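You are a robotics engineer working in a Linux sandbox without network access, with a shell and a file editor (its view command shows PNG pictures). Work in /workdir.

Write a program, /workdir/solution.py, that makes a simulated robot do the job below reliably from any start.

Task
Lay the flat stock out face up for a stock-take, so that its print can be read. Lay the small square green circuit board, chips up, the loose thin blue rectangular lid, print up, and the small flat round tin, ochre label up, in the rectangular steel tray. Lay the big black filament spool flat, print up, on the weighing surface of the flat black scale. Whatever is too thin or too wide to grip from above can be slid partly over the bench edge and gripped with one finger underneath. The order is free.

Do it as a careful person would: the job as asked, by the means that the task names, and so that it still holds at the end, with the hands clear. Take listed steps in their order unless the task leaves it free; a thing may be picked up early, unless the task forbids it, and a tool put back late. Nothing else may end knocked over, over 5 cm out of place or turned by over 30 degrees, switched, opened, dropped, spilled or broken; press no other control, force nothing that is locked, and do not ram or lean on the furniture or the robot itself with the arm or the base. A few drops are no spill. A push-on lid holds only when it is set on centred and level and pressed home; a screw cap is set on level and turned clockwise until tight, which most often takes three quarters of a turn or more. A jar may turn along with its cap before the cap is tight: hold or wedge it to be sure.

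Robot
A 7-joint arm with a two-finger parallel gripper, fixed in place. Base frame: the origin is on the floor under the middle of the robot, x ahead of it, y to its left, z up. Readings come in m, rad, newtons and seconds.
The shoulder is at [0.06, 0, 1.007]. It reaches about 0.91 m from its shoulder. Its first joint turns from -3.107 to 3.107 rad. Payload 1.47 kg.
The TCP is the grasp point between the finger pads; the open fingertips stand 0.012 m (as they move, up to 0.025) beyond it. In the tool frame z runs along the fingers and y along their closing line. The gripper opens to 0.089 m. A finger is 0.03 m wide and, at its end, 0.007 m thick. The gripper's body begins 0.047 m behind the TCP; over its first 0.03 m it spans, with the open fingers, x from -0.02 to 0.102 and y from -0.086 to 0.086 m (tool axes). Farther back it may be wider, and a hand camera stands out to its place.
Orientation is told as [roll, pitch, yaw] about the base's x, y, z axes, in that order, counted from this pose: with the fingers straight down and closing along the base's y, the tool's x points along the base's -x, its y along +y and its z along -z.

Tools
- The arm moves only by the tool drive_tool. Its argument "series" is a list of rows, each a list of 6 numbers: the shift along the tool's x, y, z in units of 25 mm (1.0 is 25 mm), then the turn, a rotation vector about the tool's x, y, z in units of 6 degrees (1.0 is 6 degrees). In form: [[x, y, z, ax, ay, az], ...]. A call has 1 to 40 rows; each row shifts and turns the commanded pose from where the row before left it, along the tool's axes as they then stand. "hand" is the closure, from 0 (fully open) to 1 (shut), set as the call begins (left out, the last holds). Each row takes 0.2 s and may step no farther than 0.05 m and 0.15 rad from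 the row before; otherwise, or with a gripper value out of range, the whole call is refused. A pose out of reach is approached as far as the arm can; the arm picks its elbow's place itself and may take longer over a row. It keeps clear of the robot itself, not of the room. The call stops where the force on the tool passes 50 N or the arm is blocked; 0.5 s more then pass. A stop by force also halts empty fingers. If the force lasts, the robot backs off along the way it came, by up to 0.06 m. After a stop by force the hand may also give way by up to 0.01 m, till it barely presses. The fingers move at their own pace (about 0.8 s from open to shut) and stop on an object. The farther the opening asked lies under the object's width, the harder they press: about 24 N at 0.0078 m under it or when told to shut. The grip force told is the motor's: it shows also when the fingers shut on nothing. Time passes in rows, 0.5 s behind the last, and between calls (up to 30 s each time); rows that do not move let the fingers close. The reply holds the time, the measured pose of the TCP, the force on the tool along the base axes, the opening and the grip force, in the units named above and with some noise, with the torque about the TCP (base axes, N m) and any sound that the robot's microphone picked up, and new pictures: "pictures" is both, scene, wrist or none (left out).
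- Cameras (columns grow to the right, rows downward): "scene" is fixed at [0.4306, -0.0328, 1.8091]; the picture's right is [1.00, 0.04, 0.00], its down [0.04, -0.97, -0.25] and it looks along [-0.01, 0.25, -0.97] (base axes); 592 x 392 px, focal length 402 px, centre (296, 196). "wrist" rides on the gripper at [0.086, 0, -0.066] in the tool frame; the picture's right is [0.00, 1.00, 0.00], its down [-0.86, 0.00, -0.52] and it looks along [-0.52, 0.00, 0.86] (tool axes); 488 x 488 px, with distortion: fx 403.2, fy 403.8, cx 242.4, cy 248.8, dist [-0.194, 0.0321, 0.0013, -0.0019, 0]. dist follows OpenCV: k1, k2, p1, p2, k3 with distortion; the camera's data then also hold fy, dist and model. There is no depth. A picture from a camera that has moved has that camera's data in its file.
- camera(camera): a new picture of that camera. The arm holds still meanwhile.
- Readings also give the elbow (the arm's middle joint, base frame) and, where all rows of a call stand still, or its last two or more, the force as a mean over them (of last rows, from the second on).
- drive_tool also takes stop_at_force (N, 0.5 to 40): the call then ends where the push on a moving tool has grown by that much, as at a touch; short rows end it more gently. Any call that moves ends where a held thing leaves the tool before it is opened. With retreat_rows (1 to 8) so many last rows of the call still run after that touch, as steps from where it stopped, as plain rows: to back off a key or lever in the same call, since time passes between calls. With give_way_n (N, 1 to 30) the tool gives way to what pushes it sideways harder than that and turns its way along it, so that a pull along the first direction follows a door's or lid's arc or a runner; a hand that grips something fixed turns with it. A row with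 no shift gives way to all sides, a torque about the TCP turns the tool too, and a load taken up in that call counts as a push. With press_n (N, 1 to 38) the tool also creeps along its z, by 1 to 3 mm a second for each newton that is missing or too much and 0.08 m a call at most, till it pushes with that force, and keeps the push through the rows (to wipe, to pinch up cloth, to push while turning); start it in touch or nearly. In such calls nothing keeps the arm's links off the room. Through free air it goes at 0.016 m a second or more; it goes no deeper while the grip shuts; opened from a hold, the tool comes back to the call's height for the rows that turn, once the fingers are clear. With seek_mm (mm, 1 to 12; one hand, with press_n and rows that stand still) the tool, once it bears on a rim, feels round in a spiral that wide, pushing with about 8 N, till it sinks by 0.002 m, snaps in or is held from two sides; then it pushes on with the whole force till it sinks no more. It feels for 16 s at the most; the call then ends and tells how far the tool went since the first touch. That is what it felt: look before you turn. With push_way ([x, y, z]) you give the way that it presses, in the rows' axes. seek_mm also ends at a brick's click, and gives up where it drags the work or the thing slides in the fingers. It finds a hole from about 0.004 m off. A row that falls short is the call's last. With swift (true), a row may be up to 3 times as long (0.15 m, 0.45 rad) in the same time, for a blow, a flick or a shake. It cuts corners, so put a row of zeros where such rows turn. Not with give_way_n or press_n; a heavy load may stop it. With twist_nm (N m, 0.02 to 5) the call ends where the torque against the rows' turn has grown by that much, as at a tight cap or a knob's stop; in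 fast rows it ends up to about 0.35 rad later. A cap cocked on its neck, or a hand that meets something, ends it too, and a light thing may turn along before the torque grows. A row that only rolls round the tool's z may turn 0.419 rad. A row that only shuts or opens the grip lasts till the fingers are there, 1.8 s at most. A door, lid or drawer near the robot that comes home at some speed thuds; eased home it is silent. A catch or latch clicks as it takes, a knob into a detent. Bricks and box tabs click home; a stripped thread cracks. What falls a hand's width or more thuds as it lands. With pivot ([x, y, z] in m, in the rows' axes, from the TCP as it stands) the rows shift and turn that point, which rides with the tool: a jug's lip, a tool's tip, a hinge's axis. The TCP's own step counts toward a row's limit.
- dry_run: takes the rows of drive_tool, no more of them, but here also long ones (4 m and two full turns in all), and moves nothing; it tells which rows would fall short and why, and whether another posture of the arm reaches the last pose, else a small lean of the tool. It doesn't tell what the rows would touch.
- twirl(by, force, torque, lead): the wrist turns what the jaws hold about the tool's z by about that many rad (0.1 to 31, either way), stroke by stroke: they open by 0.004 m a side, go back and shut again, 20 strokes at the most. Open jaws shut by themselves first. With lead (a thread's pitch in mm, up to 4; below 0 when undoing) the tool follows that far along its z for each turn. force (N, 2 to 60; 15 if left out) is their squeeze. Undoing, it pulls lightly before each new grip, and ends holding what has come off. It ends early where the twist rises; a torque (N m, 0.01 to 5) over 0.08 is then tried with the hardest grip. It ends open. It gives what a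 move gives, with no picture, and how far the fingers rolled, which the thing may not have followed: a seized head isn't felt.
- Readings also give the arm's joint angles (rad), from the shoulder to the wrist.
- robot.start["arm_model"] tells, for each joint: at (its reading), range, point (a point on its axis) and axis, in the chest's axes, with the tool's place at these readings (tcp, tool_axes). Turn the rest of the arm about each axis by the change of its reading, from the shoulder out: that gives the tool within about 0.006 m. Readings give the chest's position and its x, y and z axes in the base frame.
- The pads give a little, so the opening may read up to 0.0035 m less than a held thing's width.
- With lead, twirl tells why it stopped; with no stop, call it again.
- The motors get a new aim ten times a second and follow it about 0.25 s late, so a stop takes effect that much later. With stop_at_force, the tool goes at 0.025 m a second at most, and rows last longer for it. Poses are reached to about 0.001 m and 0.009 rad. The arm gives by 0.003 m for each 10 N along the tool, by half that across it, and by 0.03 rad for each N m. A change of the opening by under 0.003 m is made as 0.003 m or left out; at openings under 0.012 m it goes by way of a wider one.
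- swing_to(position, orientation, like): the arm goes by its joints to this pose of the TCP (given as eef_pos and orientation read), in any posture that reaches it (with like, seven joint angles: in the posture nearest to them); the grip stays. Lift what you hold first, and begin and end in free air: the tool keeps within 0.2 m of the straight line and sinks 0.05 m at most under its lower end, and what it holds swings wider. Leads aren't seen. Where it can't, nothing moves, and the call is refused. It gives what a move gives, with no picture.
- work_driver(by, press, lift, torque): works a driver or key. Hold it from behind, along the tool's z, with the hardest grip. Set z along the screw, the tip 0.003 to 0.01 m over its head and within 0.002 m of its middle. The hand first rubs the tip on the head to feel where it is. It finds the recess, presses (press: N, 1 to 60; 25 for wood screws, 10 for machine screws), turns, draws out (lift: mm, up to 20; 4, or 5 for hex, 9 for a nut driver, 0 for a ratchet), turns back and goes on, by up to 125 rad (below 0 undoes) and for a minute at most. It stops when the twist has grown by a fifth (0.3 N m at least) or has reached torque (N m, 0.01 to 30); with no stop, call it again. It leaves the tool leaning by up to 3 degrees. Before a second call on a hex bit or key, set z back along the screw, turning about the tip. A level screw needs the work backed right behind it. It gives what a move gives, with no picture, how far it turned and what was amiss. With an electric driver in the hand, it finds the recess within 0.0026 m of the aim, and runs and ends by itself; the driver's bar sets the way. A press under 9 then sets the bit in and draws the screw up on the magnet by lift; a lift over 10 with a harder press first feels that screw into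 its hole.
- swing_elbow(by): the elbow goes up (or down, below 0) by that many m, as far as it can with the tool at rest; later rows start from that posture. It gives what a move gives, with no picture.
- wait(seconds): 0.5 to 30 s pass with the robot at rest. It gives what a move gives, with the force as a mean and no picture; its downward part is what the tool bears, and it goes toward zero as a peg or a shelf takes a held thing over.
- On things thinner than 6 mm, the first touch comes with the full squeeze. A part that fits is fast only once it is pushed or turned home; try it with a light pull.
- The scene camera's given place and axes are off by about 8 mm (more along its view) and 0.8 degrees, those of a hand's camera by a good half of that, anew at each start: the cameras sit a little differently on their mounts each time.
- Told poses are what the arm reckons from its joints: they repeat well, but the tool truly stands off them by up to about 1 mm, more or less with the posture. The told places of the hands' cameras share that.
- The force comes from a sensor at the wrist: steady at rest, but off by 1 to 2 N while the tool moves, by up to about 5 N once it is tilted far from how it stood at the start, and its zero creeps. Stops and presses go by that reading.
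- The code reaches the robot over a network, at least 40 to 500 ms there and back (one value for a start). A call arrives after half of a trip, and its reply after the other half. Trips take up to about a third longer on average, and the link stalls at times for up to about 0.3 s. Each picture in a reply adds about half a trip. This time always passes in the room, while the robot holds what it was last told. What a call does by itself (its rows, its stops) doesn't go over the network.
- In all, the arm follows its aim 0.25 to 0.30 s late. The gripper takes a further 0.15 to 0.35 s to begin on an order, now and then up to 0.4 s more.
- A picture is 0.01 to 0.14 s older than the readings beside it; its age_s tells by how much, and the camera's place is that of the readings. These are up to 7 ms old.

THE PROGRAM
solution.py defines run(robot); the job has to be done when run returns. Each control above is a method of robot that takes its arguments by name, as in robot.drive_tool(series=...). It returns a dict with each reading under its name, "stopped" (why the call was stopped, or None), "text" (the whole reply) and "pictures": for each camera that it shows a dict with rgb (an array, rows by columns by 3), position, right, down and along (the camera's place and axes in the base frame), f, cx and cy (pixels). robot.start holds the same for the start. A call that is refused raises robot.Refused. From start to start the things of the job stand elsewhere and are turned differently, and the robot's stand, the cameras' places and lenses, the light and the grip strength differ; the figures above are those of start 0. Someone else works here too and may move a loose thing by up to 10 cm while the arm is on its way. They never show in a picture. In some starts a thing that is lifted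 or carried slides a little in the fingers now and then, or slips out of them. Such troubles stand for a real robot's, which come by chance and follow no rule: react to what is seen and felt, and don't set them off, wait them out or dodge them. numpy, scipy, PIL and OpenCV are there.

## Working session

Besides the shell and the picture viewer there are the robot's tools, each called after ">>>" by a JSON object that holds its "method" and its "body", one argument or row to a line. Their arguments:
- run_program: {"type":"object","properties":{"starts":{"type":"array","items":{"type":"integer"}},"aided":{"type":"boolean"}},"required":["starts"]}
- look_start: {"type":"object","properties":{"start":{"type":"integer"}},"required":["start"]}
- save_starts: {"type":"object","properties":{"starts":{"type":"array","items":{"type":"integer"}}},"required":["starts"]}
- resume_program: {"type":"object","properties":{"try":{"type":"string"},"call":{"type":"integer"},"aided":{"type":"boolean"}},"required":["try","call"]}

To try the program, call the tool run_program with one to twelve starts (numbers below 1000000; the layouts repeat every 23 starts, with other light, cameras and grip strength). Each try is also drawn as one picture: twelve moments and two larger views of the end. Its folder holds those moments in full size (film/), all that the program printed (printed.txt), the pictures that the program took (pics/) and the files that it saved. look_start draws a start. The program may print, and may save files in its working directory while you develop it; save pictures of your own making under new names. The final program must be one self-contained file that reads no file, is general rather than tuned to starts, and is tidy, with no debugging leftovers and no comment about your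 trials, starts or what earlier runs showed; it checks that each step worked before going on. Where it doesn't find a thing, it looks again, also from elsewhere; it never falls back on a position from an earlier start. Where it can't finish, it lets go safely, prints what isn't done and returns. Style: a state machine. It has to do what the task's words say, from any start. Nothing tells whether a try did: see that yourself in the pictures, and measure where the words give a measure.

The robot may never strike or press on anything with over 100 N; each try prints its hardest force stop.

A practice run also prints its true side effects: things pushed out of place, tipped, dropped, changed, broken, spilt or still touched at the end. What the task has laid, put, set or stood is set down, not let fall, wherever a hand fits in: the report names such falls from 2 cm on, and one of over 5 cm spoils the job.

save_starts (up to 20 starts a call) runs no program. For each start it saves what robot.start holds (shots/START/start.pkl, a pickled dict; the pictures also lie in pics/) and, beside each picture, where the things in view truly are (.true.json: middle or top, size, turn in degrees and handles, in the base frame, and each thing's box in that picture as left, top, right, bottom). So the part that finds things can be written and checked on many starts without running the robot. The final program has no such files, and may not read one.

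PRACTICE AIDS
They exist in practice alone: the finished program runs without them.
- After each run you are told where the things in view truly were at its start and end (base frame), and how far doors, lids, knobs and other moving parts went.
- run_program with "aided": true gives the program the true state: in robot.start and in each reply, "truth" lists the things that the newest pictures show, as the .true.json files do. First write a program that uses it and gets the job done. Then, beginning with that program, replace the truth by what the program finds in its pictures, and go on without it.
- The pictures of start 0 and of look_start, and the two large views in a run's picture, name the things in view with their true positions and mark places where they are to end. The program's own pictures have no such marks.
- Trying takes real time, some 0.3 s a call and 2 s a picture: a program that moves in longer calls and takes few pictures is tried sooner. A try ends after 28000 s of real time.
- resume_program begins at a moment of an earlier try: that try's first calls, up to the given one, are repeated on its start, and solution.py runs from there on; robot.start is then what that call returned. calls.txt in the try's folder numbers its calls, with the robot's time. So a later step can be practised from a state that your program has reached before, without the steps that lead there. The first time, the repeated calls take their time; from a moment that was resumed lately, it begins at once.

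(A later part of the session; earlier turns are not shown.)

```bash
cd /workdir && cat dev/src/10_head.py dev/src/20_arm.py
```

```text
"""Lay the flat stock out face up: board, lid and tin in the tray, the spool on the scale.

Things are found with the hand's camera, whose mounting is first calibrated from the pictures.
The spool is gripped across its wall, one finger in the hub. The lid is slid over the bench edge
and pinched by its faces. The board and the tin are gripped from above. A state machine (Job)
looks again before each grip, checks each step and repeats what has not worked.
"""
import itertools
import math
from dataclasses import dataclass, replace

import cv2
import numpy as np
from scipy.optimize import least_squares
from scipy.spatial.transform import Rotation

BENCH = 0.76            # height of the bench top; lengths are in m, angles in rad
JAW_SPAN = 0.0887
UP = np.array([0.0, 0.0, 1.0])
FINGERS_DOWN = np.diag([-1.0, 1.0, -1.0])


class Setback(Exception):
    """A step did not work; the state machine lets go safely and looks again."""


class Lost(Setback):
    """A thing is not where it was; the whole bench has to be searched."""


# ---------------------------------------------------------------- geometry

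def unit(vector):
    return np.asarray(vector, float) / np.linalg.norm(vector)


def wrap(angle, period=2 * math.pi):
    return (angle + period / 2) % period - period / 2


def level(angle):
    """The level unit vector of that bearing."""
    return np.array([math.cos(angle), math.sin(angle), 0.0])


def bearing(vector):
    return math.atan2(vector[1], vector[0])


def at_height(points, z):
    points = np.asarray(points, float)[..., :2]
    return np.concatenate([points, np.full(points.shape[:-1] + (1,), z)], axis=-1)


def rotation(vector):
    return cv2.Rodrigues(np.asarray(vector, float))[0]


def rotation_vector(matrix):
    return Rotation.from_matrix(matrix).as_rotvec()


def hand_axes(heading, tilt=0.0):
    """Tool axes with the camera toward the heading and the fingers tilted that way from plumb."""
    x = level(heading) * math.cos(tilt) + UP * math.sin(tilt)
    z = level(heading) * math.sin(tilt) - UP * math.cos(tilt)
    return np.column_stack([x, np.cross(z, x), z])


@dataclass(frozen=True)
class Pose:
    """A place and three axes (as columns) in the base frame."""
    p: np.ndarray
    axes: np.ndarray

    def shifted(self, by):
        return Pose(self.p + by, self.axes)

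    def raised_to(self, z):
        return Pose(at_height(self.p, z), self.axes)

    def to_world(self, points):
        return self.p + np.asarray(points) @ self.axes.T

    def to_local(self, points):
        return (np.asarray(points) - self.p) @ self.axes

    def carried(self, before, after):
        """Where this pose gets to if it moves along with a frame that goes from before to after."""
        return Pose(after.to_world(before.to_local(self.p)), after.axes @ before.axes.T @ self.axes)

    def steps_to(self, goal, step, turn):
        """Evenly spaced poses on the straight way to the goal, the goal included."""
        spin = rotation_vector(self.axes.T @ goal.axes)
        count = math.ceil(max(np.linalg.norm(goal.p - self.p) / step, np.linalg.norm(spin) / turn, 1))
        return [Pose(self.p + (goal.p - self.p) * i / count, self.axes @ rotation(spin * i / count))
                for i in range(1, count + 1)]


def steps_along(start, poses, step, turn):
    path = [start]
    for pose in poses:
        path += path[-1].steps_to(pose, step, turn)
    return path[1:]


# ---------------------------------------------------------------- the arm

def tip_length(opening):
    """How far the fingertips stand beyond the TCP; the linkage draws them back as it opens."""
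    return float(np.interp(opening, [0, 0.027, 0.049, 0.062, 0.075, JAW_SPAN],
                           [0.025, 0.025, 0.023, 0.0205, 0.017, 0.0125]))


def finger_corners(opening, side):
    """Corners of one finger's thin end, shank and knuckle, in the tool frame."""
    tip = tip_length(opening)
    return np.array([[x, side * (opening / 2 + y), tip - back] for x in (-0.016, 0.016)
                     for back, thick in ((0, 0.007), (0.012, 0.013), (0.04, 0.02), (0.065, 0.05))
                     for y in (0, thick)])


class Kinematics:
    """Postures of the arm, and how clear they keep of the robot's own stand."""
    PLATE = np.array([[-0.12, -0.13, 0.66], [0.18, 0.22, 0.74]])
    MAST = np.array([-0.08, 0.18])
    HAND_BALLS = np.array([[0, y, z, 0.036] for y in (-0.022, 0.022) for z in (-0.07, -0.115)]
                          + [[0, 0, z, 0.042] for z in (-0.16, -0.21, -0.25)]
                          + [[0.09, 0, -0.078, 0.026], [-0.04, 0, -0.097, 0.024]])

    def __init__(self, start):
        model, chest = start["arm_model"], np.array(start["chest position"])
        self.at = np.array(model["at"])
        self.low, self.high = np.array(model["range"]).T
        self.points = np.array(model["point"]) + chest
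        self.axes = np.array([unit(axis) for axis in model["axis"]])
        self.tool = Pose(np.array(model["tcp"]) + chest,
                         Rotation.from_matrix(np.array(model["tool_axes"]).T).as_matrix())
        self.shoulder = self.points[0]

    def forward(self, joints):
        """The tool's pose, and a point on each joint's axis with that axis."""
        turn, shift, points, axes = np.eye(3), np.zeros(3), [], []
        for point, axis, angle in zip(self.points, self.axes, joints - self.at):
            points.append(turn @ point + shift)
            axes.append(turn @ axis)
            turn = turn @ rotation(axis * angle)
            shift = points[-1] - turn @ point
        return Pose(turn @ self.tool.p + shift, turn @ self.tool.axes), np.array(points), np.array(axes)

    def solve(self, goal, joints):
        """The posture near the given one that reaches the goal well within the joints' ranges."""
        low, high = self.low + 0.15, self.high - 0.15
        low[3] = 0.55       # short of the stretched elbow
        joints = np.clip(joints, low, high)
        for _ in range(25):
            pose, points, axes = self.forward(joints)
            error = np.r_[goal.p - pose.p, 0.3 * rotation_vector(goal.axes @ pose.axes.T)]
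            if np.linalg.norm(error) < 5e-4:
                return joints
            jacobian = np.vstack([np.cross(axes, pose.p - points).T, 0.3 * axes.T])
            for _ in range(2):
                change = jacobian.T @ np.linalg.solve(jacobian @ jacobian.T + 2e-4 * np.eye(6), error)
                jacobian = jacobian * ~((joints <= low) & (change < 0) | (joints >= high) & (change > 0))
            joints = np.clip(joints + change * min(1, 0.5 / (np.abs(change).max() + 1e-9)), low, high)
        return None

    def postures(self, goal):
        """Elbow-up postures that reach the goal, with the wrist bent either way."""
        wrist = goal.p - 0.25 * goal.axes[:, 2] - self.shoulder
        elbow = float(np.interp(np.linalg.norm(wrist), [0.2, 0.4, 0.55, 0.7], [2.8, 2.2, 1.6, 1.0]))
        lean = math.atan2(np.linalg.norm(wrist[:2]), wrist[2]) - elbow / 2 + 0.1
        forearm = rotation(UP * bearing(wrist)) @ rotation([0, lean + elbow, 0])
        z, x = forearm.T @ goal.axes[:, 2], -goal.axes[:, 0]
        found = []
        for side in (1, -1):
            twist, bend = bearing(side * z), side * math.acos(np.clip(z[2], -1, 1))
            roll = bearing((forearm @ rotation(UP * twist) @ rotation([0, bend, 0])).T @ x)
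            joints = self.solve(goal, np.array([bearing(wrist), lean, 0, elbow, twist, bend, roll]))
            if joints is not None and abs(joints[2]) < 1.0:
                found.append(joints)
        return found

    def follow(self, poses, joints):
        """The postures on the straight ways through the poses; None if one is out of reach."""
        path = []
        for pose in steps_along(self.forward(joints)[0], poses, 0.05, 0.25):
            joints = self.solve(pose, joints)
            if joints is None:
                return None
            path.append(joints)
        return path

    def strain(self, joints):
        """Grows from 0 as joints come near the ends of their ranges and the elbow straightens."""
        room = np.minimum(joints - self.low, self.high - joints)
        return float(np.sum(np.maximum(0, 1 - room / 1.2) ** 2) + 0.03 * joints[4] ** 2)

    def balls(self, joints):
        """Balls (x, y, z, radius) that cover the hand, the wrist and the forearm."""
        pose, points, axes = self.forward(joints)
        hand = np.c_[pose.to_world(self.HAND_BALLS[:, :3]), self.HAND_BALLS[:, 3]]
        wrist = [[*(points[5] + axes[5] * side), 0.046] for side in (-0.055, 0, 0.055)]
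        forearm = [[*(points[5] + (points[3] - points[5]) * part), 0.075] for part in (0.3, 0.6, 1)]
        return np.vstack([hand, wrist, forearm])

    def stand_clearance(self, joints):
        balls = self.balls(joints)
        centres, (low, high) = balls[:, :3], self.PLATE
        plate = np.linalg.norm(centres - np.clip(centres, low, high), axis=1)
        mast = np.linalg.norm(centres[:, :2] - self.MAST, axis=1) - 0.03
        column = np.linalg.norm(centres - np.clip(centres, self.shoulder - UP, self.shoulder), axis=1) - 0.08
        return float((np.minimum.reduce([plate, mast, column]) - balls[:, 3]).min())


class Arm:
    """The robot's controls, in terms of poses in the base frame."""
    FREE_AIR = BENCH + 0.22

    def __init__(self, robot):
        self.robot = robot
        self.model = Kinematics(robot.start)
        self._read(robot.start)

    def _read(self, reply):
        self.pose = Pose(np.array(reply["eef_pos"], float),
                         Rotation.from_euler("xyz", reply["orientation"]).as_matrix() @ FINGERS_DOWN)
        self.joints = np.array(reply["joint angles"], float)
        self.opening = reply["grip_width"]
        self.force = np.array(reply["ft_force"], float)
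        return reply["stopped"]

    def _rows(self, poses, step, turn):
        path = [self.pose] + steps_along(self.pose, poses, step, turn)
        return [np.r_[a.to_local(b.p) / 0.025, rotation_vector(a.axes.T @ b.axes) / math.radians(6)].tolist()
                for a, b in zip(path, path[1:])]

    def drive(self, *poses, step=0.03, turn=0.1, **options):
        """Go straight through the poses; returns why the arm stopped early, or None."""
        rows = self._rows(poses, step, turn)
        for first in range(0, len(rows), 40):
            stopped = self._read(self.robot.drive_tool(series=rows[first:first + 40], **options))
            if stopped:
                return stopped
        return None

    def go(self, *poses, **options):
        """Like drive, for ways that have to be free."""
        stopped = self.drive(*poses, **options)
        if stopped:
            raise (Lost if "left the tool" in stopped else Setback)(stopped)
        if np.linalg.norm(self.pose.p - poses[-1].p) > 0.008:
            raise Setback("the arm fell short")

    def feel_to(self, pose, force, step=0.003):
        """Go toward the pose till the hand touches something; returns by how much that stops it short, or 0."""
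        gap = math.inf
        for _ in range(3):      # a stop well short of the pose counts once it has come twice
            stopped, before = self.drive(pose, step=step, stop_at_force=force), gap
            if stopped and "left the tool" in stopped:
                raise Lost(stopped)
            gap = float(np.linalg.norm(self.pose.p - pose.p))
            if not stopped or gap < 0.008 or before - gap < 0.002:
                break
        return gap if stopped or gap > 0.005 else 0.0

    def postures(self, pose):
        """The postures for the pose that keep clear of the stand, the easiest first."""
        found = [joints for joints in self.model.postures(pose) if self.model.stand_clearance(joints) > 0.015]
        return sorted(found, key=lambda joints: self.model.strain(joints) + 0.1 * np.abs(joints - self.joints).sum())

    def can_drive(self, *poses):
        answer = self.robot.dry_run(series=self._rows(poses, 1.0, 2.0))
        return not answer.get("would fall short", "").startswith("row")

    def hold_still(self, rows=3, **options):
        return self._read(self.robot.drive_tool(series=[[0.0] * 6] * rows, **options))

    def set_opening(self, opening):
        return self.hold_still(5, hand=float(np.clip(1 - opening / JAW_SPAN, 0, 1)))

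    def rise(self, z):
        """Straight up, drawing in toward the shoulder where the arm is nearly stretched."""
        if self.pose.p[2] < z - 0.01:
            top = self.pose.raised_to(z)
            if self.model.follow([top], self.joints) is None:
                top = top.shifted(-0.03 * self.pose.axes[:, 2])
            self.drive(top, step=0.04)

    def swing(self, pose, joints):
        orientation = Rotation.from_matrix(pose.axes @ FINGERS_DOWN).as_euler("xyz")
        try:
            stopped = self._read(self.robot.swing_to(position=pose.p.tolist(), orientation=orientation.tolist(),
                                                     like=joints.tolist()))
        except self.robot.Refused as refusal:
            raise Setback(str(refusal)) from None
        if stopped:
            raise Setback(stopped)

    def travel(self, pose, joints):
        """Go to the pose in that posture, by way of free air over the bench."""
        self.rise(self.FREE_AIR)
        above = pose.raised_to(max(pose.p[2], self.FREE_AIR))
        way_up = self.model.follow([above], joints)
        self.swing(above, joints if way_up is None else way_up[-1])
        if above.p[2] > pose.p[2]:
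            self.go(pose)
```

```bash
cd /workdir && cat dev/src/30_view.py dev/src/40_find.py
```

```text
# ---------------------------------------------------------------- the hand's camera

CAMERA_AT = np.array([0.086, 0.0, -0.066])      # in the tool frame
CAMERA_TILT = 0.545                             # with the fingers tilted so far it looks straight down


def camera_pose(target, distance, heading, tilt=CAMERA_TILT):
    """The tool pose at which the camera looks at the target from that distance."""
    axes = hand_axes(heading, tilt)
    along = axes @ np.array([-math.sin(CAMERA_TILT), 0, math.cos(CAMERA_TILT)])
    return Pose(target - along * distance - axes @ CAMERA_AT, axes)


def mounted(camera, mount):
    """The camera's true pose; mount holds its shift and its turn from the told one."""
    return Pose(camera.to_world(mount[:3]), camera.axes @ rotation(mount[3:]))


class View:
    """A picture of the hand's camera, read at points of the base frame."""

    def __init__(self, picture, hand, opening):
        self.rgb = np.ascontiguousarray(picture["rgb"], np.uint8)
        self.told = Pose(np.array(picture["position"], float),
                         np.column_stack([picture["right"], picture["down"], picture["along"]]))
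        self.focal = np.array([picture["f"], picture.get("fy", picture["f"])], float)
        self.centre = np.array([picture["cx"], picture["cy"]], float)
        self.lens = np.array(picture.get("dist", [0] * 5), float)
        self.hand, self.opening = hand, opening
        self.develop(np.zeros(6), bench_colour([self]))

    def develop(self, mount, bench):
        """Place the camera, scale the colours so that the bench top is a neutral 1, and hide the fingers."""
        self.camera = mounted(self.told, mount)
        self.colours = cv2.GaussianBlur(self.rgb.astype(np.float32), (0, 0), 0.7) / np.float32(bench)
        grey = self.colours.mean(-1)
        bare = (np.ptp(self.colours, axis=-1) < 0.07 * grey) & (grey > 0.6)
        self.bench_share = bare.mean()
        if self.bench_share > 0.05:
            self.colours /= np.median(grey[bare])
        for side in (-1, 1):
            corners = finger_corners(self.opening, side)
            self.hide(self.hand.to_world(corners[corners[:, 2] >= -0.03]))
            self.hide(self.hand.to_world(corners[corners[:, 2] < -0.005]))

    def hide(self, corners):
        """Blank out the body that has these corners."""
        hull = cv2.convexHull(self.pixels(corners, 1.2).astype(np.int32))
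        cv2.fillConvexPoly(self.colours, hull, (math.nan,) * 3)
        cv2.polylines(self.colours, [hull], True, (math.nan,) * 3, 9)

    def pixels(self, points, limit=None):
        local = self.camera.to_local(points)
        xy = local[..., :2] / np.maximum(local[..., 2:], 1e-3)
        x, y = np.moveaxis(np.clip(xy, -(limit or 1.5), limit or 1.5), -1, 0)
        k1, k2, p1, p2, k3 = self.lens
        r2 = x * x + y * y
        bend = 1 + r2 * (k1 + r2 * (k2 + r2 * k3))
        bent = np.stack([x * bend + 2 * p1 * x * y + p2 * (r2 + 2 * x * x),
                         y * bend + 2 * p2 * x * y + p1 * (r2 + 2 * y * y)], axis=-1)
        return np.where((r2 < 1.2)[..., None] | bool(limit), bent * self.focal + self.centre, -99)

    def rays(self, pixels):
        """Unit directions of the pixels, in the camera's axes."""
        matrix = np.array([[self.focal[0], 0, self.centre[0]], [0, self.focal[1], self.centre[1]], [0, 0, 1]])
        xy = cv2.undistortPoints(np.asarray(pixels, float).reshape(-1, 1, 2), matrix, self.lens)[:, 0]
        rays = np.c_[xy, np.ones(len(xy))]
        return rays / np.linalg.norm(rays, axis=1, keepdims=True)

    def sample(self, points):
        """Colours at a two-dimensional array of points; NaN where the camera doesn't see them."""
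        return cv2.remap(self.colours, self.pixels(points).astype(np.float32), None, cv2.INTER_LINEAR,
                         borderMode=cv2.BORDER_CONSTANT, borderValue=(math.nan,) * 3)

    def grain(self, points):
        """The size of a pixel at the points."""
        return np.linalg.norm(points - self.camera.p, axis=-1) / self.focal[0]


def bench_colour(views):
    """The commonest pale, bright colour."""
    colours = np.concatenate([view.rgb[::4, ::4].reshape(-1, 3) for view in views]).astype(float) + 1
    pale = colours[colours.min(1) >= 0.65 * colours.max(1)]
    return np.median(pale[pale.sum(1) >= 0.55 * np.percentile(pale.sum(1), 97)], axis=0)


def ray_gaps(mount, camera_a, rays_a, camera_b, rays_b):
    """By what angle each pair of rays misses meeting, and the height at which it comes nearest."""
    a, b = mounted(camera_a, mount), mounted(camera_b, mount)
    base, along_a, along_b = b.p - a.p, rays_a @ a.axes.T, rays_b @ b.axes.T
    across = np.cross(along_a, along_b)
    spread = np.linalg.norm(np.c_[np.cross(base, along_a), np.cross(base, along_b)], axis=1)
    depth = np.sum(np.cross(base, along_b) * across, axis=1) / (np.sum(across ** 2, axis=1) + 1e-9)
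    return across @ base / spread, a.p[2] + depth * along_a[:, 2]


def calibrate(views):
    """The camera mounting at which the rays to features that show in two views meet."""
    sift, features, pairs = cv2.SIFT_create(contrastThreshold=0.02), [], []
    for view in views:
        in_sight = np.isfinite(view.colours[..., 0]).astype(np.uint8)
        keys, descriptors = sift.detectAndCompute(cv2.cvtColor(view.rgb, cv2.COLOR_RGB2GRAY), in_sight)
        if len(keys) > 10:
            features.append((view.told, view.rays([key.pt for key in keys]), descriptors))
    for (camera_a, rays_a, a), (camera_b, rays_b, b) in itertools.combinations(features, 2):
        matches = np.array([(best.queryIdx, best.trainIdx) for best, second in cv2.BFMatcher().knnMatch(a, b, k=2)
                            if best.distance < 0.8 * second.distance])
        if len(matches) >= 6 and np.linalg.norm(camera_a.p - camera_b.p) > 0.03:
            rays_a, rays_b = rays_a[matches[:, 0]], rays_b[matches[:, 1]]
            gaps, heights = ray_gaps(np.zeros(6), camera_a, rays_a, camera_b, rays_b)
            likely = (np.abs(gaps) < 0.04) & (heights > BENCH - 0.08) & (heights < BENCH + 0.2)
            if likely.sum() >= 5:
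                pairs.append((camera_a, rays_a[likely], camera_b, rays_b[likely]))

    def misfits(mount):
        return np.concatenate([400 * ray_gaps(mount, *pair)[0] / math.sqrt(1 + len(pair[1]) / 50) for pair in pairs]
                              + [mount / np.repeat([0.01, 0.02], 3)])

    mount = np.zeros(6)
    for tolerance in (3.0, 1.0, 0.3):
        mount = least_squares(misfits, mount, loss="cauchy", f_scale=tolerance, x_scale=0.01).x
    return mount


class Eye:
    """Takes the hand's camera to where it sees what is asked for."""

    def __init__(self, arm):
        self.arm = arm
        self.mount = self.bench = None

    def view(self):
        view = View(self.arm.robot.camera(camera="wrist")["pictures"]["wrist"], self.arm.pose, self.arm.opening)
        if self.mount is not None:
            view.develop(self.mount, self.bench)
        return view

    def look(self, target, distance, turn=0.0, tilt=CAMERA_TILT):
        """A view of the target, from as near to that turn and tilt of the hand as the arm can."""
        outward = bearing(target - self.arm.model.shoulder)
        for more_turn, more_tilt in itertools.product((0, 0.6, -0.6, 1.2, -1.2), (0, 0.2, 0.4, -0.3)):
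            pose = camera_pose(target, distance, outward + turn + more_turn, tilt + more_tilt)
            for joints in self.arm.postures(pose):
                self.arm.travel(pose, joints)
                return self.view()
        raise Setback("there is no place to look from")

    def sweep(self, radius, distance, first):
        """Views in a fan round the robot, to either side as far as the bench goes."""
        foot, views = at_height(self.arm.model.shoulder, BENCH), []
        for side in (-1, 1):
            for azimuth in first + side * np.arange(0.3, 1.6, 0.6):
                views.append(self.look(foot + radius * level(azimuth), distance))
                views[-1].develop(np.zeros(6) if self.mount is None else self.mount, bench_colour(views))
                if views[-1].bench_share < 0.2:
                    break
        if self.mount is None:
            self.bench = bench_colour(views)
            spot = foot + 0.56 * unit(sum(view.bench_share * at_height(view.camera.p - foot, 0) for view in views))
            self.mount = calibrate(views + [self.look(spot, 0.36, turn, tilt)
                                            for turn, tilt in ((-1.5, 0.25), (0, 0.9), (1.5, 0.25))])
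        for view in views:
            view.develop(self.mount, self.bench)
        return views


# ---------------------------------------------------------------- finding things

OUTLINE = 120       # points on a thing's outline
EDGE_BAND = 0.0027  # the dark band along the bench's edge


def ramp(values, low, high):
    return np.clip((values - low) / (high - low), 0, 1)


def greenness(colours):
    red, green, blue = np.moveaxis(colours, -1, 0)
    return np.minimum(green - red, 0.2 + 2 * (green - blue)) / 0.2


def blueness(colours):
    return (colours[..., 2] - colours[..., 0]) / 0.7


def ochreness(colours):
    red, green, blue = np.moveaxis(colours, -1, 0)
    return np.minimum(green - blue, 0.2 + 2 * (red - green)) / 0.28


def blackness(colours):
    return (1 - colours.max(-1)) / 0.7


def steeliness(colours):
    """Steel mirrors the room in a colder grey than the bench."""
    cold = colours[..., 2] / (colours[..., 0] + 0.01)
    return np.minimum.reduce([(cold - 0.99) / 0.1, (1.45 - cold) / 0.15, (colours[..., 2] - 0.25) / 0.15])


def gloom(colours):
    """Rises from the warm, pale bench to black plastic and steel, and from a black hub to its flange."""
    colours = colours + 0.08
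    return 4 * np.log(colours[..., 2] / colours[..., 0]) - np.log(colours.mean(-1))


@dataclass(frozen=True)
class Kind:
    """The outline that shows from above: a rectangle with round corners, or a circle."""
    name: str
    half: tuple         # half its length and width
    corner: float
    height: float       # of that outline, over what the thing lies on
    tint: object        # maps colours to about 1 on the thing and 0 on the bench
    sure: float         # the least quality of a match that counts
    hole: float = 0.0

    @property
    def period(self):
        """The turn after which it looks the same; 0 for a round thing."""
        return 0 if self.corner == self.half[0] else math.pi / 2 if self.half[0] == self.half[1] else math.pi

    @property
    def coloured(self):
        return self.tint not in (blackness, steeliness)


BOARD = Kind("board", (0.025, 0.025), 0.005, 0.005, greenness, 0.45)
LID = Kind("lid", (0.03, 0.021), 0.001, 0.001, blueness, 0.4)
TIN = Kind("tin", (0.018, 0.018), 0.018, 0.015, ochreness, 0.45)
SPOOL = Kind("spool", (0.0995, 0.0995), 0.0995, 0.06, blackness, 0.28, hole=0.026)
TRAY = Kind("tray", (0.098, 0.063), 0.007, 0.014, steeliness, 0.25)
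SCALE = Kind("scale", (0.109, 0.084), 0.018, 0.016, blackness, 0.5)


@dataclass(frozen=True)
class Thing:
    kind: Kind
    centre: np.ndarray      # of its outline
    yaw: float              # of its long side

    @property
    def frame(self):
        return Pose(self.centre, rotation(UP * self.yaw))

    def distance(self, points):
        """How far the points lie outside the outline, seen from above."""
        beyond = np.abs(self.frame.to_local(points)[..., :2]) - self.kind.half + self.kind.corner
        return np.linalg.norm(np.maximum(beyond, 0), axis=-1) + np.minimum(beyond.max(-1), 0) - self.kind.corner

    def outline(self, count=OUTLINE):
        """Points evenly spread along the outline and round the hole, with their outward normals."""
        kind = self.kind
        angles = np.concatenate([np.linspace(0, math.pi / 2, 16) + i * math.pi / 2 for i in range(5)])[:65]
        signs = np.repeat([[1, 1], [-1, 1], [-1, -1], [1, -1], [1, 1]], 16, axis=0)[:65]
        corners = signs * (np.array(kind.half) - kind.corner) + kind.corner * np.c_[np.cos(angles), np.sin(angles)]
        lengths = np.r_[0, np.cumsum(np.linalg.norm(np.diff(corners, axis=0), axis=1))]
        x, y, angles = (np.interp(np.linspace(0, lengths[-1], count, endpoint=False), lengths, values)
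                        for values in (*corners.T, angles))
        points, normals = np.c_[x, y, 0 * x], np.c_[np.cos(angles), np.sin(angles), 0 * angles]
        if kind.hole:
            points, normals = np.r_[points, normals[::3] * kind.hole], np.r_[normals, -normals[::3]]
        return self.frame.to_world(points), normals @ self.frame.axes.T

    def corners(self):
        """Points round its top and its foot."""
        top = self.outline(24)[0][:24]
        return np.r_[top, top - self.kind.height * UP]


def grid(centre, radius, cell):
    steps = np.arange(-round(radius / cell), round(radius / cell) + 1) * cell
    return centre + np.stack([*np.meshgrid(steps, steps), np.zeros((len(steps),) * 2)], axis=-1)


def merge(views, points, read):
    """What read(colours) gives at a grid of points, each from the view that sees it from nearest."""
    merged, nearest = math.nan, np.full(points.shape[:-1], np.inf)
    for view in views:
        values = read(view.sample(points))
        distance = np.where(np.isnan(values).any(-1), np.inf, np.linalg.norm(points - view.camera.p, axis=-1))
        merged = np.where((distance < nearest)[..., None], values, merged)
        nearest = np.minimum(nearest, distance)
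    return merged


def likely_places(kind, views, centre, radius):
    """Where tint and edges match the kind best within the radius, each with a score from 0 to 1."""
    cell = 0.002 if kind.coloured else 0.004
    span = math.hypot(*kind.half) + 0.012
    points = grid(centre, radius + span, cell)

    def read(colours):
        tint = kind.tint(colours)
        shade = cv2.GaussianBlur(tint if kind.coloured else np.log(colours.mean(-1) + 0.05), (3, 3), 0.6)
        down, right = np.gradient(shade)
        scale = 1 / (down ** 2 + right ** 2 + 0.05 ** 2)
        return np.dstack([ramp(tint, 0.3, 0.7), (right ** 2 - down ** 2) * scale, 2 * right * down * scale])

    merged = merge(views, points, read)
    seen = ~np.isnan(merged[..., 0])
    if not seen.any():
        return
    box = np.ix_(*(np.arange(indices.min(), indices.max() + 1) for indices in np.nonzero(seen)))
    points, seen, (tint, straight, slanted) = points[box], seen[box], np.moveaxis(np.nan_to_num(merged[box]), -1, 0)

    def mean(channel, zone, weights=1.0):
        total, share = (cv2.filter2D(values.astype(np.float32), -1, (kernel / zone.sum()).astype(np.float32),
                                     borderType=cv2.BORDER_CONSTANT)
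                        for values, kernel in ((channel, zone * weights), (seen, zone)))
        return total / np.maximum(share, 0.6)

    patch, best, best_yaw = grid(np.zeros(3), span, cell), np.zeros(seen.shape), np.zeros(seen.shape)
    for yaw in np.arange(0, max(kind.period, 0.01), 1.8 * cell / span):
        distance = Thing(kind, np.zeros(3), yaw).distance(patch)
        if kind.hole:
            distance = np.maximum(distance, kind.hole - np.linalg.norm(patch, axis=-1))
        down, right = np.gradient(distance / cell)
        rim = np.abs(distance) < cell
        filled = mean(tint, distance < -cell)
        if kind.coloured:
            filled -= mean(tint, (distance > cell) & (distance < 0.01))
        edged = mean(straight, rim, right ** 2 - down ** 2) + mean(slanted, rim, 2 * right * down)
        score = np.maximum(filled, 0) * np.maximum(edged, 0)
        best_yaw[score > best] = yaw
        best = np.maximum(best, score)
    best[np.linalg.norm(points - centre, axis=-1) > radius] = 0
    for _ in range(4):
        index = np.unravel_index(np.argmax(best), best.shape)
        if best[index] < kind.sure:
            return
        yield Thing(kind, points[index], float(best_yaw[index])), float(best[index])
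        best[np.linalg.norm(points - points[index], axis=-1) < 0.02] = 0


def edge_offsets(view, points, normals, window, tint):
    """How far along each normal the tint falls most (NaN where it is hidden), and by how much it falls."""
    step = np.median(view.grain(points)) / 2
    offsets = np.arange(-math.ceil(window / step) - 2, math.ceil(window / step) + 3) * step
    lines = points[:, None] + offsets[:, None] * normals[:, None]
    profile = tint(np.mean([view.sample(lines + aside * step * np.cross(UP, normals)[:, None])
                            for aside in (-3, 0, 3)], axis=0))
    fall = profile[:, :-4] - profile[:, 4:]
    offsets, seen = offsets[2:-2], ~np.isnan(fall).any(1)
    fall = np.nan_to_num(fall)
    peak = offsets[np.argmax(fall * np.exp(-0.5 * (offsets / window) ** 2), axis=1)]
    fall *= np.abs(offsets - peak[:, None]) < 3.5 * step
    weights = np.maximum(fall - 0.6 * fall.max(1, keepdims=True), 0)
    return np.where(seen, (weights @ offsets + 1e-9 * peak) / (weights.sum(1) + 1e-9), np.nan), fall.max(1)


def fit_outline(thing, view):
    """The thing moved onto the view's edges, the share of its outline in sight, and the share of that on edges."""
    kind, grain = thing.kind, max(view.grain(thing.centre), 0.0008)
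    for window in (5, 3, 2.5) if kind.coloured else (12, 6, 4, 2.5):
        points, normals = thing.outline()
        if kind.tint is blackness:      # black all over: where a side faces the camera, its foot is the outline
            points[:OUTLINE, 2] -= kind.height * (np.sum((view.camera.p - points) * normals, axis=1) > 0)[:OUTLINE]
        offsets, contrast = edge_offsets(view, points, normals, window * grain, kind.tint if kind.coloured else gloom)
        seen = ~np.isnan(offsets)
        usable = seen & (contrast > 0.12)
        if usable.sum() < 20:
            return thing, 0.0, 0.0
        effects = np.c_[normals[:, :2], 20 * np.cross(points - thing.centre, normals)[:, 2], np.ones(len(points))]
        effects, offsets, trust = effects[usable], offsets[usable], np.minimum(contrast[usable], 1)
        weights, change = trust, np.zeros(4)
        for tolerance in np.geomspace(window * grain, grain / 2, 8):
            change = np.linalg.solve(effects.T * weights @ effects + np.diag([0.1, 0.1, 0.1, 3]),
                                     effects.T * weights @ offsets)
            weights = trust / (1 + ((effects @ change - offsets) / tolerance) ** 2)
        thing = Thing(kind, thing.centre + np.r_[change[:2], 0], thing.yaw + 20 * change[2])
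    matched = np.abs(effects @ change - offsets) < grain
    return thing, seen.mean(), matched.sum() / seen.sum() * max(0, 1 - (change[3] / (0.002 + 1.5 * grain)) ** 2)


def find(kind, views, centre, radius, floors=(BENCH,)):
    """The thing of that kind within the radius of the centre, lying at one of those heights; or None."""
    found, best = None, kind.sure
    for floor in floors:
        for guess, score in likely_places(kind, views, at_height(centre, floor + kind.height), radius):
            thing, _, matched = max((fit_outline(guess, view) for view in views), key=lambda fit: fit[1] * fit[2])
            if score * matched > best:
                found, best = thing, score * matched
    return found


def confirm(thing, view):
    """The thing where the view shows it, if that is about where it was; else None."""
    fitted, seen, matched = fit_outline(thing, view)
    return fitted if seen > 0.15 and matched > 0.6 and np.linalg.norm(fitted.centre - thing.centre) < 0.012 else None


def has_moved(thing, view):
    """Whether a good part of its outline would be in sight, and is not there."""
    fitted, seen, matched = fit_outline(thing, view)
    return seen > 0.2 and (matched < 0.35 or np.linalg.norm(fitted.centre - thing.centre) > 0.008)


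def facing_back(scale, view):
    """The scale with its yaw pointing away from the pale display."""
    ends = [np.nanmean(np.r_[0.3, view.sample(scale.frame.to_world(grid(np.array([x, 0, 0]), 0.012, 0.003))).ravel()])
            for x in (-0.086, 0.086)]
    return replace(scale, yaw=scale.yaw + math.pi * (ends[1] > ends[0]))


@dataclass(frozen=True)
class Edge:
    """The bench's near edge: a point on it, and the direction into the bench."""
    point: np.ndarray
    inward: np.ndarray

    @property
    def along(self):
        return np.cross(self.inward, UP)

    def depth(self, points):
        return (points - self.point) @ self.inward


def find_edge(views, centre):
    """The longest straight line with dark on the robot's side and the pale bench top beyond."""
    points = grid(centre, 0.8, 0.004)
    slopes = merge(views, points, lambda colours: np.dstack(
        np.gradient(cv2.GaussianBlur(ramp(colours.mean(-1), 0.45, 0.75), (5, 5), 1))[::-1]))
    steep = np.linalg.norm(np.nan_to_num(slopes), axis=-1) > 0.2
    points, directions = points[steep] - centre, np.arctan2(slopes[steep][:, 1], slopes[steep][:, 0])
    found, most = None, 120
    for angle in np.radians(np.arange(0, 360, 0.5)):
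        counts, depths = np.histogram(points[np.abs(wrap(directions - angle)) < 0.25] @ level(angle),
                                      np.arange(0.05, 0.7, 0.004))
        counts = np.convolve(counts, [1, 1, 1], "same")
        if counts.max() > most:
            found, most = Edge(centre + level(angle) * depths[np.argmax(counts)], level(angle)), counts.max()
    return found


def fit_edge(edge, view, near):
    """The edge as the view shows it beside that point, or None."""
    for window in (0.012, 0.004):
        middle = at_height(near + (EDGE_BAND - edge.depth(near)) * edge.inward, BENCH)
        spread = np.linspace(-0.16, 0.16, 160)
        offsets, contrast = edge_offsets(view, middle + spread[:, None] * edge.along,
                                         np.tile(-edge.inward, (len(spread), 1)), window, lambda colours: colours[..., 0])
        usable = ~np.isnan(offsets) & (contrast > 0.2)
        if usable.sum() < 25:
            return None
        line = least_squares(lambda x: np.r_[x[0] + x[1] * spread[usable] - offsets[usable], 0.05 * x[1]],
                             [np.median(offsets[usable]), 0], loss="cauchy", f_scale=0.0005, x_scale=0.001).x
        edge = Edge(middle - (line[0] + EDGE_BAND) * edge.inward, unit(edge.inward + line[1] * edge.along))
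    return edge


class Clutter:
    """A map of what is not bare bench top round a thing: 1 where something shows, 0 where it is free."""
    CELL, RADIUS = 0.002, 0.36

    def __init__(self, views, thing, edge):
        self.points = grid(at_height(thing.centre, BENCH), self.RADIUS, self.CELL)

        def read(colours):
            colours = cv2.GaussianBlur(colours, (3, 3), 0.6)
            grey = colours.mean(-1)
            return np.maximum.reduce([ramp(np.ptp(colours, axis=-1) / (grey + 0.1), 0.12, 0.2), ramp(grey, 0.55, 0.4),
                                      ramp(np.hypot(*np.gradient(grey)), 0.04, 0.08)])[..., None]

        taken = merge(views, self.points, read)[..., 0]
        taken = cv2.morphologyEx(np.nan_to_num(taken, nan=0.2), cv2.MORPH_CLOSE, np.ones((7, 7)))
        taken[(thing.distance(self.points) < 0.012) | (edge.depth(self.points) < 0.011)] = 0
        self.taken = cv2.GaussianBlur(taken, (0, 0), 2)

    def at(self, points):
        column, row = np.moveaxis(np.rint((points - self.points[0, 0])[..., :2] / self.CELL).astype(int), -1, 0)
        return self.taken[np.clip(row, 0, len(self.taken) - 1), np.clip(column, 0, len(self.taken) - 1)]
```

```bash
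cd /workdir && cat dev/src/50_plan.py
```

```text
# ---------------------------------------------------------------- planning the grips

TRAY_FLOOR = BENCH + 0.004
TRAY_WALL = 0.005           # from the tray's outline to its floor
PAN = BENCH + 0.018         # the scale's weighing surface
CARRY = BENCH + 0.04        # the underside of what is carried clears the other things on the bench
WIDTH = {BOARD: 0.05, TIN: 0.042, SPOOL: 0.079}     # between the fingers
ROOM = 0.009                # wanted round each thing in the tray
LID_DEPTH = 0.007           # the lid's middle stays so far inside the edge
LID_PITCH = 0.87            # the lid slopes so much as it is carried and laid down


def spool_place(scale):
    """The top of the spool on the weighing surface, which lies behind the display and the key."""
    return at_height(scale.centre + 0.021 * level(scale.yaw), PAN + SPOOL.height)


def spool_grip(top, heading):
    """One finger in the hub and one outside the rim."""
    axes = hand_axes(heading)
    return Pose(top + 0.06 * axes[:, 1] - 0.028 * UP, axes)


def top_grip(kind, centre, floor, heading, tilt):
    """The fingers' lowest corners just off the floor, with what they touch of the thing's sides round its middle."""
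    axes = hand_axes(heading, tilt)
    behind = (min(0.01 / math.tan(tilt), 0.03) - 0.01 * math.tan(tilt)) / 3
    corner = at_height(centre, floor + 0.002) - behind * level(heading)
    return Pose(corner - axes @ [-0.015, 0, tip_length(WIDTH[kind])], axes)


def hand_crowding(pose, opening, clutter):
    """How much the low parts of the hand stand over other things."""
    corners = [finger_corners(opening, side) for side in (-1, 1)]
    points = pose.to_world(np.vstack(corners + [Kinematics.HAND_BALLS[-1, :3] - [0.015, 0, -0.02]]))
    return float(np.sum(clutter.at(points) * ramp(points[:, 2], BENCH + 0.07, BENCH) ** 2))


def lid_heading(lid, toward):
    """The bearing across the lid that is nearest to that direction."""
    return bearing(toward) + wrap(lid.yaw + math.pi / 2 - bearing(toward), math.pi)


def press_pose(lid, heading, tilt):
    """The lower edge of the shut fingertips on the lid, on the part of it that stays over the bench."""
    axes = hand_axes(heading, tilt)
    return Pose(lid.centre + 0.004 * level(heading) - axes @ [-0.015, 0, tip_length(0)], axes)


@dataclass(frozen=True)
class Pinch:
    """The lid held by its faces, with the camera to one side of the level hand."""
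    side: int
    offset: np.ndarray      # the middle of the lid's far edge, in the tool frame

    @staticmethod
    def of(lid, edge, side):
        """Square to the lid, by the part that stands out most, as deep as the bench lets the lower finger."""
        ahead = level(lid_heading(lid, edge.inward))
        across = np.cross(ahead, UP) * side
        slant = across @ edge.inward
        aside = 0.018 * np.clip(slant / 0.33, -1, 1)
        back = (edge.depth(lid.centre - aside * across) + 0.016 * abs(slant) + 0.0035) / (ahead @ edge.inward)
        return Pinch(side, np.array([aside, 0, tip_length(0) + back + LID.half[1]]))

    @property
    def depth(self):
        """How far the fingers reach over the lid."""
        return tip_length(0) + 2 * LID.half[1] - self.offset[2]

    def pose(self, centre, far_height, heading, pitch):
        """The tool's pose with the lid's far edge at that height, where it would be with the lid flat at the centre."""
        x, z = np.cross(level(heading), UP) * self.side, level(heading) * math.cos(pitch) - UP * math.sin(pitch)
        axes = np.column_stack([x, np.cross(z, x), z])
        return Pose(at_height(centre, far_height) + LID.half[1] * level(heading) - axes @ self.offset, axes)

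    def way(self, lid, edge):
        """The poses before the lid, on it, and from there up and over the bench."""
        heading = lid_heading(lid, edge.inward)
        grip = self.pose(lid.centre, BENCH + 0.0015, heading, 0)
        return [grip.shifted(-0.035 * level(heading)), grip, grip.shifted(0.012 * UP),
                self.pose(lid.centre + 0.01 * edge.inward, BENCH + 0.025, heading, 0.2),
                self.pose(lid.centre + 0.03 * edge.inward, CARRY - 0.005, heading, 0.55),
                self.pose(lid.centre + 0.05 * edge.inward, CARRY - 0.005, heading, LID_PITCH)]


def footprint(kind):
    """Points round a thing and the fingers that lay it, with x along the hand's heading."""
    if kind is LID:
        return np.array([[x, y, 0] for x in (-0.03, -0.01, 0.005, 0.021) for y in (-0.03, -0.01, 0.01, 0.03)])
    body = Thing(kind, np.zeros(3), 0.0).outline(16)[0] * WIDTH[kind] / (2 * kind.half[0])
    fingers = [[x, side * (WIDTH[kind] / 2 + 0.014), 0] for x in (-0.016, 0, 0.016) for side in (-1, 1)]
    return np.vstack([body, fingers, np.zeros(3)])


def room_at(points, tray, laid):
    """How far the points keep from the tray's walls and from what lies in it."""
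    room = -tray.distance(points) - TRAY_WALL
    for thing in laid:
        room = np.minimum(room, thing.distance(points) - 0.003 * (thing.kind is TIN))
    return room


def tray_spots(kind, tray, laid, waiting, shoulder):
    """Places in the tray as (cost, centre, heading): with room round them, and leaving room for what waits."""
    local = np.array([[x, y, 0] for x in np.arange(-12, 13) * 0.0055 for y in np.arange(-6, 7) * 0.005])
    centres, quarters = tray.frame.to_world(local), (local[:, 0] > 0) + 2 * (local[:, 1] > 0)
    outward = bearing(tray.centre - shoulder)
    headings = [heading for heading in tray.yaw + np.arange(24) * math.pi / 12 if abs(wrap(heading - outward)) < 1.8]
    turns = np.array([rotation(UP * heading) for heading in headings])
    wrists = at_height(centres, TRAY_FLOOR + 0.19) - 0.2 * turns[:, None, :, 0]
    in_reach = np.linalg.norm(wrists - shoulder, axis=-1) < 0.68

    def merits(kind, laid):
        points = centres[:, None] + np.einsum("hij,pj->hpi", turns, footprint(kind))[:, None]
        room = np.minimum(room_at(points, tray, laid).min(-1), ROOM)
        return np.where(in_reach, room + 0.01 * np.linalg.norm(local, axis=1), -1)

    def placed(kind, heading, centre):
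        return Thing(kind, centres[centre], headings[heading] + math.pi / 2)

    spots, own = [], merits(kind, laid)
    for heading, quarter in itertools.product(range(len(headings)), range(4)):
        centre = int(np.argmax(np.where(quarters == quarter, own[heading], -1)))
        if own[heading, centre] > 0.002:
            lying, lacks = laid + [placed(kind, heading, centre)], [ROOM - own[heading, centre]]
            for later in waiting:
                merit = merits(later, lying)
                lying.append(placed(later, *np.unravel_index(np.argmax(merit), merit.shape)))
                lacks.append(ROOM - merit.max())
            cost = 500 * sum(lacks) + 0.4 * wrap(headings[heading] - outward) ** 2
            spots.append((cost, centres[centre], headings[heading]))
    return sorted(spots, key=lambda spot: spot[0])


@dataclass(frozen=True)
class Plan:
    """A way to take a thing and to put it down."""
    joints: np.ndarray      # the posture at the first pose of the approach
    approach: list          # poses up to the grip
    carry: list             # from there to just over the place
    place: Pose
    home: Pose              # where it can be put back

    @property
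    def poses(self):
        return self.approach + self.carry + [self.place]


class Planner:
    """Offers plans, the best first, that the arm can follow."""

    def __init__(self, arm):
        self.arm, self.model = arm, arm.model
        self.tall = None        # the spool, while other things are moved

    def _free(self, poses, joints, edge=None):
        """The last posture on the way through the poses; None unless it keeps off the stand, the edge and the spool."""
        path = self.model.follow(poses, joints)
        if path is None or min(map(self.model.stand_clearance, path)) < 0.015:
            return None
        balls = np.vstack([self.model.balls(joints) for joints in path])
        if edge and np.any((edge.depth(balls[:, :3]) + balls[:, 3] > -0.025) & (balls[:, 2] - balls[:, 3] < BENCH)):
            return None
        balls = np.vstack([balls] + [[*self.model.forward(joints)[0].p, 0.05] for joints in path])
        if self.tall and np.any(np.hypot(np.maximum(self.tall.distance(balls[:, :3]), 0),
                                         np.maximum(balls[:, 2] - self.tall.centre[2], 0)) < balls[:, 3] + 0.008):
            return None
        return path[-1]

    def _plans(self, approach, lift, destinations, home, edge=None):
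        for joints in self.arm.postures(approach[0]):
            lifted = self._free(approach + lift, joints, edge)
            if lifted is not None:
                for carry, place in destinations:
                    if self._free(carry + [place, place.shifted(0.06 * UP)], lifted) is not None:
                        yield Plan(joints, approach, lift + carry, place, home)
                        break

    def spool(self, spool, scale, clutter):
        """Best with the hand on the scale's front side; the way keeps behind its keys and comes in from the side."""
        def cost(heading):
            grip = spool_grip(spool.centre, heading)
            return hand_crowding(grip, JAW_SPAN, clutter) + 2 * grip.axes[:, 1] @ back

        goal, back = spool_place(scale), level(scale.yaw)
        aside = spool.centre - goal - back * ((spool.centre - goal) @ back)
        for heading in sorted(np.arange(24) * math.pi / 12, key=cost):
            grip, place = spool_grip(spool.centre, heading), spool_grip(goal, heading)
            height = place.p[2] + CARRY - PAN
            carry = [place.shifted(aside + 0.01 * back).raised_to(height), place.raised_to(height)]
            yield from self._plans([grip.shifted(0.06 * UP), grip], [grip.raised_to(height)], [(carry, place)], grip)

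    def from_above(self, thing, spots, clutter):
        kind, floor = thing.kind, thing.centre[2] - thing.kind.height
        outward = bearing(thing.centre - self.model.shoulder)
        headings = thing.yaw + np.arange(0, 2 * math.pi - 0.01, kind.period or math.pi / 8)
        grips = []
        for heading, tilt in itertools.product(headings, (0.3, 0.55, 0.7, 0.85)):
            grip = top_grip(kind, thing.centre, floor, heading, tilt)
            cost = hand_crowding(grip, WIDTH[kind] + 0.012, clutter) + 0.4 * wrap(heading - outward) ** 2
            grips.append((cost + 2 * abs(tilt - 0.55), grip, tilt))
        for slack in (1, 4, math.inf):
            for _, grip, tilt in sorted(grips, key=lambda entry: entry[0])[:16]:
                places = [top_grip(kind, centre, TRAY_FLOOR, heading, tilt)
                          for cost, centre, heading in spots if cost <= spots[0][0] + slack]
                destinations = [([place.shifted((CARRY - TRAY_FLOOR) * UP)], place) for place in places]
                yield from self._plans([grip.shifted(0.04 * UP), grip], [grip.shifted((CARRY - floor) * UP)],
                                       destinations, grip)

    def pinch(self, lid, edge, spots):
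        for slack, side in itertools.product((1, 4, math.inf), (1, -1)):
            pinch = Pinch.of(lid, edge, side)
            way = pinch.way(lid, edge)
            places = [pinch.pose(centre + 0.003 * level(heading), TRAY_FLOOR, heading, LID_PITCH)
                      for cost, centre, heading in spots if cost <= spots[0][0] + slack]
            destinations = [([place.shifted((CARRY - 0.005 - TRAY_FLOOR) * UP)], place) for place in places]
            if pinch.depth > 0.006:
                yield from self._plans([way[0].shifted(0.06 * UP)] + way[:2], way[2:], destinations,
                                       way[-1].shifted((BENCH - CARRY + 0.005) * UP), edge)

    def _slides(self, lid, goal, headings, tilts):
        goal = replace(goal, yaw=lid.yaw + wrap(goal.yaw - lid.yaw, math.pi))
        for tilt, heading in itertools.product(tilts, headings):
            press = press_pose(lid, heading, tilt)
            above, end = press.shifted(0.04 * UP), press.carried(lid.frame, goal.frame)
            for joints in self.arm.postures(above):
                if self._free([press, end, end.shifted(0.05 * UP)], joints) is not None:
                    yield Plan(joints, [above, press], [], end, press)

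    def slide_to_edge(self, lid, edge, spots, clutter):
        """To a place on the edge, and a slant to it, at which the level hand can come at the lid."""
        goals, heading = [], lid_heading(lid, edge.inward)
        for along, slant in itertools.product(np.arange(-12, 13) * 0.025, (0, 0.35, -0.35, 0.65, -0.65, 0.9, -0.9)):
            centre = lid.centre + along * edge.along + (LID_DEPTH - edge.depth(lid.centre)) * edge.inward
            goal = Thing(LID, centre, bearing(edge.along) + slant)
            rim, outward = goal.outline(24)
            swept = rim + 0.008 * outward + np.linspace(0, 1, 20)[:, None, None] * (lid.centre - centre)
            turn = abs(wrap(goal.yaw - lid.yaw, math.pi))
            goals.append((clutter.at(swept).sum(1).max() + 5 * abs(along) + abs(slant) + 0.5 * turn, goal))
        for _, goal in sorted(goals, key=lambda entry: entry[0]):
            if next(self.pinch(goal, edge, spots), None):
                yield from self._slides(lid, goal, [heading], [0.2, 0.08])

    def slide_in_tray(self, lid, tray, laid):
        """Off the tray's wall and the other things, by the shortest way."""
        shifts = grid(np.zeros(3), 0.05, 0.002).reshape(-1, 3)
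        room = np.minimum(room_at(lid.outline(24)[0] + shifts[:, None], tray, laid).min(1), ROOM)
        goal = replace(lid, centre=lid.centre + shifts[np.argmax(room - 0.05 * np.linalg.norm(shifts, axis=1))])
        outward = bearing(lid.centre - self.model.shoulder)
        headings = sorted(lid.yaw + np.arange(4) * math.pi / 2, key=lambda heading: abs(wrap(heading - outward)))
        return self._slides(lid, goal, headings[:2], [0.2, 0.5, 0.8])
```

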